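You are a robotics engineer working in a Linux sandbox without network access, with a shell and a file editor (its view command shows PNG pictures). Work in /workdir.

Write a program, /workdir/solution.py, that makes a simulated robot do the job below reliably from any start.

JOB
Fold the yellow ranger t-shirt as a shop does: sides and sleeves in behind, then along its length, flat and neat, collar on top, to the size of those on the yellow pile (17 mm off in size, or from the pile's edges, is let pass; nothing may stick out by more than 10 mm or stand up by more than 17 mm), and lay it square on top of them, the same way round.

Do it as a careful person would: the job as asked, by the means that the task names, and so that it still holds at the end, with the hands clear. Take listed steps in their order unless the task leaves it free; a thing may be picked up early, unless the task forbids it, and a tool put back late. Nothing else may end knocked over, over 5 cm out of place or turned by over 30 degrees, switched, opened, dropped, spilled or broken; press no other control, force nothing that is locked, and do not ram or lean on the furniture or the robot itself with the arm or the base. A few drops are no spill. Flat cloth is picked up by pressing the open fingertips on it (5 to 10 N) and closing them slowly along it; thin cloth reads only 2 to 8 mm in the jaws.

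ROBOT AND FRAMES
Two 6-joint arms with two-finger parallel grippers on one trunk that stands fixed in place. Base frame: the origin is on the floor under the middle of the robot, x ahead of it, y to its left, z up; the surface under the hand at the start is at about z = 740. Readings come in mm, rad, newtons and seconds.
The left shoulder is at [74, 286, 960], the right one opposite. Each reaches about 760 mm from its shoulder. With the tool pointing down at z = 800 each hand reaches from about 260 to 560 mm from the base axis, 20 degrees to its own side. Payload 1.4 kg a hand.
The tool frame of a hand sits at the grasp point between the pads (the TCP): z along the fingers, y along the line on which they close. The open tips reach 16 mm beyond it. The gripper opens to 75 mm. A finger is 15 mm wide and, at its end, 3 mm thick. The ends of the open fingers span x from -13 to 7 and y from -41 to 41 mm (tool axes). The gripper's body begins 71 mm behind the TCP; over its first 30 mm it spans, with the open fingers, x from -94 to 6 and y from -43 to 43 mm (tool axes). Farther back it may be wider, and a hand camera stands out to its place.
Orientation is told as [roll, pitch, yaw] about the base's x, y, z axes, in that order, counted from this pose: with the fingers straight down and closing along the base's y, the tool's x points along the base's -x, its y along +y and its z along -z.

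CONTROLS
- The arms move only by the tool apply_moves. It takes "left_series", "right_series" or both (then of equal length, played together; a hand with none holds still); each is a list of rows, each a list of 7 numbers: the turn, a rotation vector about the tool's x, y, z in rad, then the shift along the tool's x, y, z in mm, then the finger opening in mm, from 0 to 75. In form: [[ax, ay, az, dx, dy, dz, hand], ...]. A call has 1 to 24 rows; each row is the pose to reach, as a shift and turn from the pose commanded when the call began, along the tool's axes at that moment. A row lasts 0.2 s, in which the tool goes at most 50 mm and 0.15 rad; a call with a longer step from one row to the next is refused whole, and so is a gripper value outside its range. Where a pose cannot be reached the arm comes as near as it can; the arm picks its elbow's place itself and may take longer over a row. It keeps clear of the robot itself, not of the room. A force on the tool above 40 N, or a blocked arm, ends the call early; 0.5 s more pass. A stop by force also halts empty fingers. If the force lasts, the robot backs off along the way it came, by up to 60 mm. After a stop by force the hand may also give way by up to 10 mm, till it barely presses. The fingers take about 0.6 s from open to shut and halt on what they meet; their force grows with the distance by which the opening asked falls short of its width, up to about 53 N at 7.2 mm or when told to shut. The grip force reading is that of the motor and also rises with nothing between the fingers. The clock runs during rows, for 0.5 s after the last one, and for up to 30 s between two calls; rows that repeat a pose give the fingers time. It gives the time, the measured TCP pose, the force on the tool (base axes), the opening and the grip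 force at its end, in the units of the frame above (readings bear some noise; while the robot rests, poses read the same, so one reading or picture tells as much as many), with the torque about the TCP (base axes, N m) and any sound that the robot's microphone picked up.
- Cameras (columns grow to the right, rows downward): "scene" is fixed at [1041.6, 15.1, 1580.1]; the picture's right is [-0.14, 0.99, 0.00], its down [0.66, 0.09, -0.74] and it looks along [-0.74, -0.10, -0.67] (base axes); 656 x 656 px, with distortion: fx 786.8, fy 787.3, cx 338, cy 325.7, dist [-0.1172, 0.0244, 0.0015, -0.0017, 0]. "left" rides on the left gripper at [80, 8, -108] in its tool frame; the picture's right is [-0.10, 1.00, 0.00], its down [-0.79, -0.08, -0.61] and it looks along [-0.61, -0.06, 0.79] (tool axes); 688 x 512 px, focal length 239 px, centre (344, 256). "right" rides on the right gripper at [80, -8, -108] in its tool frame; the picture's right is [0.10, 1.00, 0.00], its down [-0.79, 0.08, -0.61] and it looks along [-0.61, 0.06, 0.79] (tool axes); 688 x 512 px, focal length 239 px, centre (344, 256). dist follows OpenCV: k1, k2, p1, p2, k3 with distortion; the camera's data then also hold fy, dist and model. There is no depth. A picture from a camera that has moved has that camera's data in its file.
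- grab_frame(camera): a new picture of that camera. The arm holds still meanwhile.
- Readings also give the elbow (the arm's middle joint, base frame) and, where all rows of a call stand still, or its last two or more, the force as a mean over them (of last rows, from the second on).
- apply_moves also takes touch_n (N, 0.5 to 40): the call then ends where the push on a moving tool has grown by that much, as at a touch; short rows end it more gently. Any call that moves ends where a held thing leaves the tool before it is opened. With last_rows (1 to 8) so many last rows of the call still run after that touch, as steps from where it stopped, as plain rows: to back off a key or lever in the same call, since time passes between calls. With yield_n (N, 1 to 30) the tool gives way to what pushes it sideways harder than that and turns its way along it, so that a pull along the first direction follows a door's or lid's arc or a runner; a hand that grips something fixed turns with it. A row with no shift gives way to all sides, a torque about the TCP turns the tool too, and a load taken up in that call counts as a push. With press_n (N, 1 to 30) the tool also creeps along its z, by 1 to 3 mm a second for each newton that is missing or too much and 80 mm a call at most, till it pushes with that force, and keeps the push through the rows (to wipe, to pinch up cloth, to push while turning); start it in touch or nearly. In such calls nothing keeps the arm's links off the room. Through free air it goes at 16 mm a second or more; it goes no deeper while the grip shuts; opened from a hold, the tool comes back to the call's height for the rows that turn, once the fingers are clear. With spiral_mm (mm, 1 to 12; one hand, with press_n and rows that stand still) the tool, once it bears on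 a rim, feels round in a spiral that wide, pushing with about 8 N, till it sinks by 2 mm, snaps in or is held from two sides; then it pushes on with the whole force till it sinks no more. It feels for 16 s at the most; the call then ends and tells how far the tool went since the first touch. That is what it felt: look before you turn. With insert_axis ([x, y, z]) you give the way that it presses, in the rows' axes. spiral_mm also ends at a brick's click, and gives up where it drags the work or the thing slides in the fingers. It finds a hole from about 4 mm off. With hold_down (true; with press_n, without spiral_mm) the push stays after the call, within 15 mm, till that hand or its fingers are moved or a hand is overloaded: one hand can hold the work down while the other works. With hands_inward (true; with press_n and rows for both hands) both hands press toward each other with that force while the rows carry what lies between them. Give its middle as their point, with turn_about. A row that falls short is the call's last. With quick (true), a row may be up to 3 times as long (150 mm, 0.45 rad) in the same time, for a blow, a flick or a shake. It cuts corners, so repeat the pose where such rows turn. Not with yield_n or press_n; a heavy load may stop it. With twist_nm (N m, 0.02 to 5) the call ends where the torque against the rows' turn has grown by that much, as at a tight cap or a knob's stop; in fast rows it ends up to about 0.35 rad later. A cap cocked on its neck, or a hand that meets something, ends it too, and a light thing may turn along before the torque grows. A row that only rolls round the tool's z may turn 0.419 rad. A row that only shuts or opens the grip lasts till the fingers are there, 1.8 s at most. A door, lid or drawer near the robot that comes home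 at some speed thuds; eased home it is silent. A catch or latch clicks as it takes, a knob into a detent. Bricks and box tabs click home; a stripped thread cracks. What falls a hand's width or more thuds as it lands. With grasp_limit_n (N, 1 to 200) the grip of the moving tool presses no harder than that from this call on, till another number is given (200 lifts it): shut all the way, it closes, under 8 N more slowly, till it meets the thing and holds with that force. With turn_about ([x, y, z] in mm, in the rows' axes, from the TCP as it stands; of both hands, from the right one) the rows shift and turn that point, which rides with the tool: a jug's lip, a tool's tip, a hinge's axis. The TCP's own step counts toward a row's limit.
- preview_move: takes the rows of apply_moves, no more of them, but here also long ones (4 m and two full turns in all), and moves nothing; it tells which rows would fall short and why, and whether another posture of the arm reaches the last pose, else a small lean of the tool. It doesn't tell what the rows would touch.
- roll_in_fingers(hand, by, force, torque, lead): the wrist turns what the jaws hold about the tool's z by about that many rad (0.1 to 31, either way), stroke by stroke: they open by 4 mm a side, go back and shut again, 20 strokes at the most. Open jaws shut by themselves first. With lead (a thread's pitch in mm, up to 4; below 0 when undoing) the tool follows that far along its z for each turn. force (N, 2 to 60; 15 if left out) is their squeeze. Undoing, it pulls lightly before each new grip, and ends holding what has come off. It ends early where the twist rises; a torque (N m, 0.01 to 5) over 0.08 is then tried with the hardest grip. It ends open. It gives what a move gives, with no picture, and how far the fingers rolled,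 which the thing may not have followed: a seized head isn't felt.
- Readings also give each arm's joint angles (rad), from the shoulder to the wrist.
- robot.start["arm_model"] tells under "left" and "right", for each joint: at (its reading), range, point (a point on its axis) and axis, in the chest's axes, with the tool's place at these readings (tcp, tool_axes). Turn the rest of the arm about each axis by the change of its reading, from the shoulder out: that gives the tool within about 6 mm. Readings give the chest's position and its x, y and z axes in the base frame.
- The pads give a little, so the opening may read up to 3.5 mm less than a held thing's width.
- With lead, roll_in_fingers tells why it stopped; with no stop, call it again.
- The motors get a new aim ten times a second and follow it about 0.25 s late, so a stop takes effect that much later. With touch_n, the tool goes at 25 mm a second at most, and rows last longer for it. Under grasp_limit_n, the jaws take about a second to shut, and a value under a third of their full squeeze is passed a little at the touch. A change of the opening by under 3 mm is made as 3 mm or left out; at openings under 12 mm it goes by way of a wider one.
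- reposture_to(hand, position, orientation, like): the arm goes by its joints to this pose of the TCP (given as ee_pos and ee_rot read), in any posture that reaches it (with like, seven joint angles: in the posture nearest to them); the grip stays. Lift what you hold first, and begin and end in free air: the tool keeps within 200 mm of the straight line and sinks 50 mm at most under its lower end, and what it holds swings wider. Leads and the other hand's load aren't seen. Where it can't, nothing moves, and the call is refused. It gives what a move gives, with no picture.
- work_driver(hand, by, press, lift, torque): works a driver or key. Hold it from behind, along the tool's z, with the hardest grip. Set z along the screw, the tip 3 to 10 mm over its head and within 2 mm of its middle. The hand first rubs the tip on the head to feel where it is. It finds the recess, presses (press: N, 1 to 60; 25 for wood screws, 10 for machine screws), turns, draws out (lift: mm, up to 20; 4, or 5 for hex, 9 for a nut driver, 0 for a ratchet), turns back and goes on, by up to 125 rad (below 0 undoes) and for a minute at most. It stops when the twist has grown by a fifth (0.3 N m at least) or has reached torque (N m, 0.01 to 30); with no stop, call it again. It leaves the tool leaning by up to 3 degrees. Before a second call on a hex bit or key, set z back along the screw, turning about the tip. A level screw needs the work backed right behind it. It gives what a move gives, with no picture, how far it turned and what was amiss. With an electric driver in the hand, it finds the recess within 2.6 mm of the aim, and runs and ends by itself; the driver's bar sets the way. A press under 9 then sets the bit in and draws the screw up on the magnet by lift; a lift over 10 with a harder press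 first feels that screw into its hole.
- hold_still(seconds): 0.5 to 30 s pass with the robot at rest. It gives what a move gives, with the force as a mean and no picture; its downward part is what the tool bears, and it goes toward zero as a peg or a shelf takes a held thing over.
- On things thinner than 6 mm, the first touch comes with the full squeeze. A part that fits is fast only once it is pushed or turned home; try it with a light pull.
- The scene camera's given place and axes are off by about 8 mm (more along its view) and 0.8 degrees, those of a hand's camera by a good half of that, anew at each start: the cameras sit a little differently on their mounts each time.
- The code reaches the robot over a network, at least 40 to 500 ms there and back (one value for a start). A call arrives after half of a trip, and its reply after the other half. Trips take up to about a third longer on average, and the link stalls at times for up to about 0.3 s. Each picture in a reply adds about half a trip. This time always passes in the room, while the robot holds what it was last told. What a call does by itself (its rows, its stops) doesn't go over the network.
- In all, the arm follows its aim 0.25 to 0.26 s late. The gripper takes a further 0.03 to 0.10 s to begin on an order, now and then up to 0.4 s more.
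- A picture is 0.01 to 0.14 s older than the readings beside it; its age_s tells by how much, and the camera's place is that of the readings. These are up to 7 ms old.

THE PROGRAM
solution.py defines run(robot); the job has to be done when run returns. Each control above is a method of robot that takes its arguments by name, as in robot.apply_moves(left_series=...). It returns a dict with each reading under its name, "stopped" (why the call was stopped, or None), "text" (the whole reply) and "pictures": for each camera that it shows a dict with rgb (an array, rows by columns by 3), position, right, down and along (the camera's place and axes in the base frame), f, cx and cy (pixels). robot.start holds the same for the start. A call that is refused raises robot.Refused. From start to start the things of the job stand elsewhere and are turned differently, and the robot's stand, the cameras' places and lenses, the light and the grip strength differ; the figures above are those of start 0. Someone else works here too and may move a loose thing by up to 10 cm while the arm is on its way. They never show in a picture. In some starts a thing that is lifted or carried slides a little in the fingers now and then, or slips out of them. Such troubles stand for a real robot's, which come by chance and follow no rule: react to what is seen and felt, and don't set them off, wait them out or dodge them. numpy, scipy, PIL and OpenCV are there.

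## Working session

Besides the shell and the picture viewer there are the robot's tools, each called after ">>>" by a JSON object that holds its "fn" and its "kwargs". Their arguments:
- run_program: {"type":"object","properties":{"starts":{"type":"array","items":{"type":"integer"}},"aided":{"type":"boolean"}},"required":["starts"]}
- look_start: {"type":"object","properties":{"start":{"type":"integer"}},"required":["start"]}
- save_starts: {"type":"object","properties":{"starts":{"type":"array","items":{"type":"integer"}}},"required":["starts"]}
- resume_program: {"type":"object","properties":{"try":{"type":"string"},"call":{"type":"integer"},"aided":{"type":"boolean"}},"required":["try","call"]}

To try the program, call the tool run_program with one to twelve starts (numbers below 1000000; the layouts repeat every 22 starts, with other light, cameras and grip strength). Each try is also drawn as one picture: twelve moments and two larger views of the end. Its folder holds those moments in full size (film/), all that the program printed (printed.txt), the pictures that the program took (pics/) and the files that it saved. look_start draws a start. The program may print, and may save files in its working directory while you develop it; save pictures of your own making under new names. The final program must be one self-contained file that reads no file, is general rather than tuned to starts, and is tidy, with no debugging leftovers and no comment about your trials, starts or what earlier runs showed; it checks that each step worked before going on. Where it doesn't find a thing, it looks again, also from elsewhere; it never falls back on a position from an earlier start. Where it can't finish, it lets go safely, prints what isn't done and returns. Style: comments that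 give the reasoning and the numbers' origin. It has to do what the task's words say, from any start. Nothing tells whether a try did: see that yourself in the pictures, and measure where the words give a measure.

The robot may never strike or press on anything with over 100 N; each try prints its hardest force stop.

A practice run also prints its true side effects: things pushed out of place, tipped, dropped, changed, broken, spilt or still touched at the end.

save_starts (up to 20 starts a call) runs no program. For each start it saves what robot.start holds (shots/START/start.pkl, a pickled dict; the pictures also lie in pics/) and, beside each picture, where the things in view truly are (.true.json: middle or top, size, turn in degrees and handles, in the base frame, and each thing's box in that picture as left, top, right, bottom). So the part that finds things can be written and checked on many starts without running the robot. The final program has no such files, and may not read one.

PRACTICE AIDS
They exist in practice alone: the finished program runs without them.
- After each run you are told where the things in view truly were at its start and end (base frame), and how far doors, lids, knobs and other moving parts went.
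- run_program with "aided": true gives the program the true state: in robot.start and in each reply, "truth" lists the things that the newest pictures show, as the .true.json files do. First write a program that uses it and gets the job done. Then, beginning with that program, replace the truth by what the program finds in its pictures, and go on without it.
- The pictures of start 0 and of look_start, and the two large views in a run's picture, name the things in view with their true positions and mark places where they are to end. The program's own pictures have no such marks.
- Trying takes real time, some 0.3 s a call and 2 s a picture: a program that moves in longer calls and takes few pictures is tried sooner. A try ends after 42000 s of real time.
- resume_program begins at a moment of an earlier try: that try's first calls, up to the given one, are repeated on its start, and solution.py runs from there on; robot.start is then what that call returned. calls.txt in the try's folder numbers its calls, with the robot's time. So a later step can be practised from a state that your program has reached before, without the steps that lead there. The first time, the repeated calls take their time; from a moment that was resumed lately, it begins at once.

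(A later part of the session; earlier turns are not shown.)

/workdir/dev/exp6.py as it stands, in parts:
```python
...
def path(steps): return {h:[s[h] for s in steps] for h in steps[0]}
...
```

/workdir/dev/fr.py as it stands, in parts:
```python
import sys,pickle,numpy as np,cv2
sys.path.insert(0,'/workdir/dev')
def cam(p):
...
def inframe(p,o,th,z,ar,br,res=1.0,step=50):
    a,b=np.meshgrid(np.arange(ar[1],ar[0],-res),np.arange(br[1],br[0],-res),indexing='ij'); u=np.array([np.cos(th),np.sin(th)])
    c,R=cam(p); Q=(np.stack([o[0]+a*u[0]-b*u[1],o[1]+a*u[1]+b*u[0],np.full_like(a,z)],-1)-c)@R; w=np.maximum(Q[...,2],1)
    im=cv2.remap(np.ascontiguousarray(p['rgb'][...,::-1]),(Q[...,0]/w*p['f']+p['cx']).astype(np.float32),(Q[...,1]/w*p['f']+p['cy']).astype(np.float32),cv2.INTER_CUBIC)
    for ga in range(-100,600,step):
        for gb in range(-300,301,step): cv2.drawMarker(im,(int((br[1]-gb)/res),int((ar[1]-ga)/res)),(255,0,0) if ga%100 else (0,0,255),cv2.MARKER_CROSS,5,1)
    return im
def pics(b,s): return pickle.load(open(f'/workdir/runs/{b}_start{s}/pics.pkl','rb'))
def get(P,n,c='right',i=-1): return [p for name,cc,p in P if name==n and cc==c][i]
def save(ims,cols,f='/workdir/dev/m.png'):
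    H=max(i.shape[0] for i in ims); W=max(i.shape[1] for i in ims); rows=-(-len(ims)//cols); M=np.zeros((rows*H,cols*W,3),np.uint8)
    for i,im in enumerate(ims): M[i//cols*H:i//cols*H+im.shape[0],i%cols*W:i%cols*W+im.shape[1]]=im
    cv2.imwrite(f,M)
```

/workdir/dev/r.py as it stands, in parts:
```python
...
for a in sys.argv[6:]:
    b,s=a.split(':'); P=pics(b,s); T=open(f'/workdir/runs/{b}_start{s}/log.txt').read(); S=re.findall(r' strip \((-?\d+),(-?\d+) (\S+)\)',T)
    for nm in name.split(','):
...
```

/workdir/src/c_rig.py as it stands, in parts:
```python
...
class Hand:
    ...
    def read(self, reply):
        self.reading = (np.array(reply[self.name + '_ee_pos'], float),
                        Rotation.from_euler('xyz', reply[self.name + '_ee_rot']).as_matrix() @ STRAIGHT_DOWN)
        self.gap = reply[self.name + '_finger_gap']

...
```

>>> {"fn": "run_program", "kwargs": {"starts": [3583,3606,3608,3639,3653,3689,3701,3735,3743,3773,3802,3814], "aided": true}}

```text
start 3583: the program ran to its end; ended at 143 s after 104 calls; force stops 0; side effects: ranger tee is still touched; picture: runs/024_start3583/film.png
truly, at the start (base frame, mm): yellow ranger t-shirt middle [541.0, -52.0, 742.0], its own corners (two of the hem, then the upper outer ends) [[324.0, 134.0, 742.0], [296.0, -198.0, 742.0], [634.0, -313.0, 743.0], [676.0, 190.0, 743.0]], the middle of its top edge [743.0, -69.0, 742.0], 100% lying open; folded yellow t-shirt middle [500.0, -491.0, 792.0], turned -122.0 degrees; folded yellow t-shirt middle [505.0, -494.0, 771.0], turned -121.0 degrees; folded yellow t-shirt middle [503.0, -487.0, 750.0], turned -123.0 degrees
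truly, at the end (base frame, mm): yellow ranger t-shirt middle [439.0, 43.0, 748.0], its own corners (two of the hem, then the upper outer ends) [[652.0, 50.0, 753.0], [661.0, -1.0, 754.0], [332.0, 110.0, 745.0], [342.0, 18.0, 762.0]], the middle of its top edge [255.0, 34.0, 745.0], 51% lying open
EXC the fingers got no hold of the cloth

start 3606: the program ran to its end; ended at 181 s after 110 calls; force stops 0; side effects: ranger tee is still touched; picture: runs/024_start3606/film.png
truly, at the start (base frame, mm): yellow ranger t-shirt middle [492.0, -115.0, 742.0], its own corners (two of the hem, then the upper outer ends) [[210.0, -67.0, 742.0], [356.0, -366.0, 742.0], [705.0, -292.0, 743.0], [485.0, 162.0, 743.0]], the middle of its top edge [674.0, -27.0, 742.0], 100% lying open; folded yellow t-shirt middle [494.0, -552.0, 792.0], turned -103.0 degrees; folded yellow t-shirt middle [503.0, -563.0, 771.0], turned -102.0 degrees; folded yellow t-shirt middle [498.0, -554.0, 750.0], turned -105.0 degrees
truly, at the end (base frame, mm): yellow ranger t-shirt middle [451.0, -44.0, 747.0], its own corners (two of the hem, then the upper outer ends) [[677.0, 9.0, 751.0], [678.0, -84.0, 757.0], [352.0, 0.0, 757.0], [339.0, -105.0, 750.0]], the middle of its top edge [253.0, -53.0, 742.0], 53% lying open
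EXC the fingers got no hold of the cloth

start 3608: the program ran to its end; ended at 195 s after 127 calls; force stops 0; side effects: none; picture: runs/024_start3608/film.png
truly, at the start (base frame, mm): yellow ranger t-shirt middle [431.0, -85.0, 742.0], its own corners (two of the hem, then the upper outer ends) [[186.0, 62.0, 742.0], [214.0, -270.0, 742.0], [566.0, -327.0, 743.0], [524.0, 176.0, 743.0]], the middle of its top edge [633.0, -68.0, 742.0], 100% lying open; folded yellow t-shirt middle [354.0, -588.0, 792.0], turned -120.0 degrees; folded yellow t-shirt middle [359.0, -590.0, 771.0], turned -119.0 degrees; folded yellow t-shirt middle [356.0, -583.0, 750.0], turned -122.0 degrees
truly, at the end (base frame, mm): yellow ranger t-shirt middle [347.0, -618.0, 813.0], its own corners (two of the hem, then the upper outer ends) [[427.0, -662.0, 809.0], [373.0, -716.0, 811.0], [322.0, -673.0, 812.0], [331.0, -665.0, 827.0]], the middle of its top edge [414.0, -701.0, 797.0], 29% lying open; folded yellow t-shirt middle [343.0, -596.0, 792.0], turned -136.0 degrees; folded yellow t-shirt middle [359.0, -590.0, 771.0], turned -119.0 degrees; folded yellow t-shirt middle [356.0, -583.0, 750.0], turned -122.0 degrees

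start 3639: the program ran to its end; ended at 172 s after 126 calls; force stops 0; side effects: none; picture: runs/024_start3639/film.png
truly, at the start (base frame, mm): yellow ranger t-shirt middle [489.0, -21.0, 742.0], its own corners (two of the hem, then the upper outer ends) [[314.0, 205.0, 742.0], [220.0, -115.0, 742.0], [527.0, -295.0, 743.0], [671.0, 188.0, 743.0]], the middle of its top edge [683.0, -79.0, 742.0], 100% lying open
truly, at the end (base frame, mm): yellow ranger t-shirt middle [497.0, -512.0, 815.0], its own corners (two of the hem, then the upper outer ends) [[606.0, -534.0, 812.0], [555.0, -587.0, 809.0], [554.0, -496.0, 821.0], [529.0, -493.0, 810.0]], the middle of its top edge [573.0, -586.0, 806.0], 27% lying open; folded yellow t-shirt middle [477.0, -510.0, 792.0], turned -134.0 degrees; folded yellow t-shirt middle [507.0, -500.0, 771.0], turned -111.0 degrees; folded yellow t-shirt middle [503.0, -491.0, 750.0], turned -114.0 degrees

start 3653: the program ran to its end; ended at 196 s after 127 calls; force stops 0; side effects: none; picture: runs/024_start3653/film.png
truly, at the start (base frame, mm): yellow ranger t-shirt middle [494.0, -44.0, 742.0], its own corners (two of the hem, then the upper outer ends) [[234.0, 72.0, 742.0], [301.0, -254.0, 742.0], [657.0, -268.0, 743.0], [555.0, 226.0, 743.0]], the middle of its top edge [693.0, -3.0, 742.0], 100% lying open; folded yellow t-shirt middle [363.0, -487.0, 792.0], turned -61.0 degrees; folded yellow t-shirt middle [372.0, -488.0, 771.0], turned -60.0 degrees; folded yellow t-shirt middle [365.0, -487.0, 750.0], turned -62.0 degrees
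truly, at the end (base frame, mm): yellow ranger t-shirt middle [336.0, -482.0, 812.0], its own corners (two of the hem, then the upper outer ends) [[380.0, -384.0, 812.0], [435.0, -449.0, 812.0], [342.0, -472.0, 807.0], [382.0, -510.0, 819.0]], the middle of its top edge [421.0, -411.0, 805.0], 29% lying open; folded yellow t-shirt middle [363.0, -487.0, 792.0], turned -61.0 degrees; folded yellow t-shirt middle [372.0, -488.0, 771.0], turned -60.0 degrees; folded yellow t-shirt middle [365.0, -487.0, 750.0], turned -62.0 degrees

start 3689: the program ran to its end; ended at 206 s after 125 calls; force stops 0; side effects: none; picture: runs/024_start3689/film.png
truly, at the start (base frame, mm): yellow ranger t-shirt middle [418.0, -136.0, 742.0], its own corners (two of the hem, then the upper outer ends) [[179.0, 20.0, 742.0], [194.0, -313.0, 742.0], [544.0, -383.0, 743.0], [521.0, 121.0, 743.0]], the middle of its top edge [621.0, -127.0, 742.0], 100% lying open; folded yellow t-shirt middle [389.0, -618.0, 792.0], turned -71.0 degrees; folded yellow t-shirt middle [400.0, -617.0, 771.0], turned -70.0 degrees; folded yellow t-shirt middle [393.0, -612.0, 750.0], turned -72.0 degrees
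truly, at the end (base frame, mm): yellow ranger t-shirt middle [377.0, -614.0, 814.0], its own corners (two of the hem, then the upper outer ends) [[449.0, -530.0, 816.0], [461.0, -603.0, 812.0], [435.0, -648.0, 810.0], [388.0, -613.0, 807.0]], the middle of its top edge [472.0, -563.0, 805.0], 27% lying open; folded yellow t-shirt middle [389.0, -619.0, 792.0], turned -71.0 degrees; folded yellow t-shirt middle [400.0, -617.0, 771.0], turned -70.0 degrees; folded yellow t-shirt middle [393.0, -612.0, 750.0], turned -72.0 degrees

start 3701: the program ran to its end; ended at 167 s after 125 calls; force stops 0; side effects: none; picture: runs/024_start3701/film.png
truly, at the start (base frame, mm): yellow ranger t-shirt middle [450.0, -26.0, 742.0], its own corners (two of the hem, then the upper outer ends) [[257.0, 183.0, 742.0], [190.0, -143.0, 742.0], [512.0, -297.0, 743.0], [613.0, 198.0, 743.0]], the middle of its top edge [649.0, -67.0, 742.0], 100% lying open; folded yellow t-shirt middle [331.0, -508.0, 792.0], turned -75.0 degrees; folded yellow t-shirt middle [342.0, -505.0, 771.0], turned -74.0 degrees; folded yellow t-shirt middle [335.0, -499.0, 750.0], turned -77.0 degrees
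truly, at the end (base frame, mm): yellow ranger t-shirt middle [315.0, -506.0, 812.0], its own corners (two of the hem, then the upper outer ends) [[377.0, -432.0, 812.0], [409.0, -499.0, 811.0], [328.0, -446.0, 822.0], [346.0, -521.0, 807.0]], the middle of its top edge [428.0, -478.0, 804.0], 30% lying open; folded yellow t-shirt middle [329.0, -511.0, 792.0], turned -75.0 degrees; folded yellow t-shirt middle [342.0, -505.0, 771.0], turned -74.0 degrees; folded yellow t-shirt middle [335.0, -499.0, 750.0], turned -77.0 degrees

start 3735: the program ran to its end; ended at 227 s after 134 calls; force stops 0; side effects: none; picture: runs/024_start3735/film.png
truly, at the start (base frame, mm): yellow ranger t-shirt middle [453.0, 7.0, 742.0], its own corners (two of the hem, then the upper outer ends) [[234.0, 190.0, 742.0], [210.0, -142.0, 742.0], [549.0, -253.0, 743.0], [586.0, 251.0, 743.0]], the middle of its top edge [655.0, -7.0, 742.0], 100% lying open; folded yellow t-shirt middle [420.0, -480.0, 792.0], turned -77.0 degrees; folded yellow t-shirt middle [431.0, -476.0, 771.0], turned -76.0 degrees; folded yellow t-shirt middle [424.0, -470.0, 750.0], turned -78.0 degrees
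truly, at the end (base frame, mm): yellow ranger t-shirt middle [404.0, -479.0, 812.0], its own corners (two of the hem, then the upper outer ends) [[470.0, -412.0, 811.0], [499.0, -481.0, 810.0], [421.0, -416.0, 819.0], [423.0, -452.0, 807.0]], the middle of its top edge [517.0, -459.0, 804.0], 28% lying open; folded yellow t-shirt middle [412.0, -500.0, 792.0], turned -79.0 degrees; folded yellow t-shirt middle [431.0, -476.0, 771.0], turned -76.0 degrees; folded yellow t-shirt middle [424.0, -470.0, 750.0], turned -78.0 degrees

start 3743: the program ran to its end; ended at 162 s after 124 calls; force stops 0; side effects: none; picture: runs/024_start3743/film.png
truly, at the start (base frame, mm): yellow ranger t-shirt middle [441.0, 60.0, 742.0], its own corners (two of the hem, then the upper outer ends) [[234.0, 256.0, 742.0], [189.0, -74.0, 742.0], [520.0, -204.0, 741.0], [587.0, 295.0, 743.0]], the middle of its top edge [642.0, 33.0, 742.0], 100% lying open; folded yellow t-shirt middle [442.0, -307.0, 793.0], turned -72.0 degrees; folded yellow t-shirt middle [453.0, -305.0, 772.0], turned -71.0 degrees; folded yellow t-shirt middle [446.0, -300.0, 751.0], turned -74.0 degrees
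truly, at the end (base frame, mm): yellow ranger t-shirt middle [420.0, -315.0, 813.0], its own corners (two of the hem, then the upper outer ends) [[485.0, -246.0, 811.0], [510.0, -291.0, 809.0], [407.0, -293.0, 820.0], [421.0, -296.0, 807.0]], the middle of its top edge [526.0, -282.0, 806.0], 30% lying open; folded yellow t-shirt middle [438.0, -322.0, 792.0], turned -73.0 degrees; folded yellow t-shirt middle [453.0, -305.0, 771.0], turned -71.0 degrees; folded yellow t-shirt middle [446.0, -300.0, 750.0], turned -74.0 degrees
EXC the cloth does not show four edges

start 3773: the program ran to its end; ended at 175 s after 125 calls; force stops 0; side effects: none; picture: runs/024_start3773/film.png
truly, at the start (base frame, mm): yellow ranger t-shirt middle [512.0, 94.0, 742.0], its own corners (two of the hem, then the upper outer ends) [[244.0, 191.0, 742.0], [334.0, -129.0, 742.0], [691.0, -118.0, 743.0], [554.0, 367.0, 743.0]], the middle of its top edge [707.0, 148.0, 742.0], 100% lying open; folded yellow t-shirt middle [376.0, -346.0, 792.0], turned -101.0 degrees; folded yellow t-shirt middle [385.0, -357.0, 771.0], turned -100.0 degrees; folded yellow t-shirt middle [380.0, -349.0, 750.0], turned -102.0 degrees
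truly, at the end (base frame, mm): yellow ranger t-shirt middle [372.0, -358.0, 813.0], its own corners (two of the hem, then the upper outer ends) [[484.0, -345.0, 809.0], [450.0, -416.0, 814.0], [381.0, -333.0, 813.0], [385.0, -410.0, 821.0]], the middle of its top edge [478.0, -380.0, 809.0], 29% lying open; folded yellow t-shirt middle [360.0, -361.0, 792.0], turned -107.0 degrees; folded yellow t-shirt middle [385.0, -357.0, 771.0], turned -100.0 degrees; folded yellow t-shirt middle [380.0, -349.0, 750.0], turned -102.0 degrees

start 3802: the program ran to its end; ended at 170 s after 127 calls; force stops 0; side effects: none; picture: runs/024_start3802/film.png
truly, at the start (base frame, mm): yellow ranger t-shirt middle [442.0, 7.0, 742.0], its own corners (two of the hem, then the upper outer ends) [[173.0, 102.0, 742.0], [266.0, -218.0, 742.0], [622.0, -204.0, 743.0], [482.0, 281.0, 743.0]], the middle of its top edge [637.0, 63.0, 742.0], 100% lying open; folded yellow t-shirt middle [343.0, -402.0, 792.0], turned -79.0 degrees; folded yellow t-shirt middle [354.0, -396.0, 771.0], turned -78.0 degrees; folded yellow t-shirt middle [348.0, -392.0, 750.0], turned -80.0 degrees
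truly, at the end (base frame, mm): yellow ranger t-shirt middle [316.0, -395.0, 812.0], its own corners (two of the hem, then the upper outer ends) [[411.0, -326.0, 809.0], [416.0, -407.0, 813.0], [319.0, -395.0, 807.0], [341.0, -444.0, 822.0]], the middle of its top edge [424.0, -365.0, 807.0], 30% lying open; folded yellow t-shirt middle [342.0, -403.0, 792.0], turned -78.0 degrees; folded yellow t-shirt middle [354.0, -396.0, 771.0], turned -78.0 degrees; folded yellow t-shirt middle [348.0, -392.0, 750.0], turned -80.0 degrees

start 3814: the program ran to its end; ended at 190 s after 125 calls; force stops 0; side effects: none; picture: runs/024_start3814/film.png
truly, at the start (base frame, mm): yellow ranger t-shirt middle [492.0, 52.0, 742.0], its own corners (two of the hem, then the upper outer ends) [[241.0, 187.0, 742.0], [284.0, -144.0, 742.0], [639.0, -184.0, 743.0], [573.0, 317.0, 743.0]], the middle of its top edge [693.0, 78.0, 742.0], 100% lying open; folded yellow t-shirt middle [352.0, -470.0, 792.0], turned -85.0 degrees; folded yellow t-shirt middle [364.0, -466.0, 771.0], turned -84.0 degrees; folded yellow t-shirt middle [358.0, -464.0, 750.0], turned -86.0 degrees
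truly, at the end (base frame, mm): yellow ranger t-shirt middle [341.0, -479.0, 814.0], its own corners (two of the hem, then the upper outer ends) [[445.0, -434.0, 809.0], [436.0, -516.0, 812.0], [309.0, -532.0, 811.0], [349.0, -517.0, 824.0]], the middle of its top edge [453.0, -466.0, 806.0], 29% lying open; folded yellow t-shirt middle [351.0, -472.0, 792.0], turned -85.0 degrees; folded yellow t-shirt middle [364.0, -466.0, 771.0], turned -84.0 degrees; folded yellow t-shirt middle [358.0, -464.0, 750.0], turned -86.0 degrees
```

```bash
cd /workdir; cat > dev/sum.sh <<'E'
b=$1; shift; for d in /workdir/runs/${b}_start*; do s=${d##*start}; echo -n "$s L$((s%22)): "; grep -h "after S\|packet (\|OPT\|PINCH\|WAY\|TRUE H \|TRUE end \|placed (\|stopped\|Failed:\|Error" $d/log.txt | sed -E 's/^ *[0-9.]+ w *[0-9]+ //; s/PINCH (.).* op [0-9]+ gap /\1/; s/ c \[.* hd/ hd/; s/ cor .*, / p/; s/after S.*first/S/; s/TRUE //; s/\[\[.*\]\] //; s/packet \(.* (.*)\)/pk \1/; s/placed \([^)]*\)/pl/; s/ room.*//; s/.*(stopped.{30}).*/\1/' | tr '\n' ';' | cut -c1-420; echo; done
E
bash dev/sum.sh 024; cat > dev/e.py <<'E'
import sys,glob,re; sys.path.insert(0,'/workdir/dev')
from fr import *
# e.py cols res name batch[:start] ... : last view of that name in the frame of the pile's true final pose
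cols,res,name=int(sys.argv[1]),float(sys.argv[2]),sys.argv[3]; ims=[]; R=[]
for a in sys.argv[4:]: R+=[a.split(':')] if ':' in a else [(a,d.split('start')[1]) for d in sorted(glob.glob(f'/workdir/runs/{a}_start*'))]
for b,s in R:
    P=pics(b,s); T=open(f'/workdir/runs/{b}_start{s}/log.txt').read()
    for nm in name.split(','):
        try: p=get(P,nm)
        except IndexError: continue
        if nm=='H': x,y,t=map(float,re.findall(r'packet \((-?\d+),(-?\d+) (\S+)\)',T)[-1]); th=np.radians(t); o=np.array([x,y])+110*np.array([np.cos(th),np.sin(th)]); z=755
        else: x,y,t=map(float,re.findall(r"pile \('\[(-?\d+),(-?\d+),\d+\]', (\S+)\)",T)[-1]); o,th,z=(x,y),np.radians(t),816
        im=inframe(p,o,th,z,(-145,145),(-125,125),res,1000)
        cv2.rectangle(im,(int((125-94.5)/res),int((145-114.5)/res)),(int((125+94.5)/res),int((145+114.5)/res)),(255,0,0),1)
        cv2.putText(im,f'{b} {s} {nm}',(3,12),0,0.45,(0,0,255),1); ims.append(im)
save(ims,cols)
E
python3 dev/e.py 6 1 H,end 024
```

```text
3583 L19: l4.6;r4.0;S [101.  85.] tip [331. 251.];l3.0;r3.0;l0.0;r3.6;l0.0;l0.0;l0.0;<run_path>.Failed: the fingers got no hold of the cloth;

3606 L20: r0.0;r2.7;l4.6;S [94. 92.] tip [333. 254.];r2.3;l3.0;l0.8;r2.3;l0.0;l0.0;l0.0;<run_path>.Failed: the fingers got no hold of the cloth;

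3608 L0: r3.9;l3.9;S [82. 88.] tip [336. 253.];r3.8;l2.3;l3.1;r2.9;pk 3.4 202 x 195;H top 782.0 hd 4.6 p-30.0);OPT [40.  0. 45.] 0.08;stopped in row 2 (right hand): the fo;r7.5;WAY 200 0.01 turn 34.0;end top 838.0 hd 41.9 p-46.0);pl 222 x 191 off [101. -18.] -12.2;end top 836.0 hd 43.9 p-46.0);pl 224 x 192 off [100. -18.] -11.7;

3639 L9: l3.8;r4.0;S [97. 79.] tip [327. 242.];l2.9;r3.5;l2.2;r2.6;pk -6.9 208 x 191;H top 780.0 hd -2.5 p-22.0);OPT [40.  0. 45.] 0.12;r8.2;WAY 200 0.01 turn 36.0;end top 840.0 hd -38.6 p-44.0);pl 241 x 187 off [109. -18.] -12.2;end top 840.0 hd -35.0 p-44.0);pl 240 x 188 off [109. -18.] -11.2;

3653 L1: r4.0;l3.2;S [97. 90.] tip [332. 253.];r2.5;l2.2;l3.1;r3.8;pk 2.0 212 x 198;H top 780.0 hd 7.2 p29.0);OPT [10.  0. 45.] 0.01;stopped in row 2 (right hand): the fo;r7.0;WAY 200 0.31 turn -1.0;end top 832.0 hd 39.3 p29.0);pl 211 x 195 off [99. 15.] 8.5;end top 832.0 hd 39.4 p29.0);pl 211 x 196 off [100.  15.] 8.1;

3689 L15: r4.0;l4.4;S [85. 88.] tip [338. 252.];r2.3;l3.0;l3.1;r3.1;pk 5.1 213 x 192;H top 779.0 hd 7.9 p19.0);OPT [ 0. 15. 45.] 0.0;r8.0;WAY 200 0.03 turn 8.0;end top 839.0 hd 28.6 p19.0);pl 203 x 198 off [102.   5.] 11.1;end top 837.0 hd 28.5 p19.0);pl 203 x 196 off [104.   7.] 9.7;

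3701 L5: l4.0;r3.4;S [97. 80.] tip [334. 255.];l2.7;r3.0;l3.0;r3.4;pk -9.1 210 x 207;H top 776.0 hd -3.9 p15.0);OPT [30.  0. 35.] 0.06;r6.7;WAY 200 0.17 turn 7.0;end top 834.0 hd 20.4 p15.0);pl 212 x 201 off [103.   5.] 8.2;end top 832.0 hd 20.4 p15.0);pl 213 x 201 off [103.   5.] 6.9;

3735 L17: l3.1;r4.1;S [98. 80.] tip [328. 249.];l3.1;r2.7;l0.7;r2.4;l3.4;pk -5.9 210 x 197;H top 775.0 hd -2.4 p13.0);OPT [30.  0. 45.] 0.04;stopped in row 2 (right hand): the fo;r7.5;WAY 200 0.04 turn 13.0;end top 836.0 hd 15.6 p11.0);pl 210 x 194 off [101.  -0.] 3.2;end top 829.0 hd 16.1 p11.0);pl 211 x 194 off [100.   0.] 3.1;

3743 L3: l2.8;r3.1;S [98. 80.] tip [335. 256.];l2.8;r2.4;l2.1;r2.8;pk -8.0 208 x 207;H top 780.0 hd -5.6 p18.0);OPT [40.  0. 45.] 0.05;r7.0;WAY 200 0.1 turn 9.0;end top 837.0 hd 24.3 p17.0);pl 201 x 204 off [97.  0.] 7.5;end top 833.0 hd 25.2 p17.0);<run_path>.Failed: the cloth does not show four edges;

3773 L11: r3.6;l3.9;S [95. 89.] tip [335. 254.];r2.8;l3.2;l3.4;r3.4;pk 4.7 207 x 204;H top 781.0 hd 7.1 p-11.0);OPT [40. 15. 45.] 0.03;r7.5;WAY 200 0.03 turn 22.0;end top 835.0 hd -11.6 p-17.0);pl 221 x 198 off [108. -12.] -1.3;end top 833.0 hd -12.7 p-17.0);pl 218 x 199 off [108. -13.] -1.7;

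3802 L18: r3.7;l4.1;S [93. 84.] tip [335. 254.];r2.4;l3.4;l1.7;r2.4;pk 5.6 212 x 201;H top 793.0 hd 7.8 p11.0);OPT [20.  0. 45.] 0.08;stopped in row 2 (right hand): the fo;r7.8;WAY 200 0.47 turn 6.0;end top 838.0 hd 10.9 p12.0);pl 207 x 204 off [94.  9.] -0.3;end top 834.0 hd 10.5 p12.0);pl 209 x 203 off [93.  9.] -0.5;

3814 L8: r3.8;l3.2;S [101.  80.] tip [336. 252.];r2.7;l3.0;l3.0;r3.2;pk -1.9 210 x 204;H top 786.0 hd -0.4 p5.0);OPT [40.  0. 45.] -0.0;r7.8;WAY 200 0.05 turn 13.0;end top 842.0 hd 4.3 p5.0);pl 208 x 208 off [107.  -5.] 0.6;end top 838.0 hd 4.2 p5.0);pl 206 x 207 off [107.  -5.] -0.0;
```

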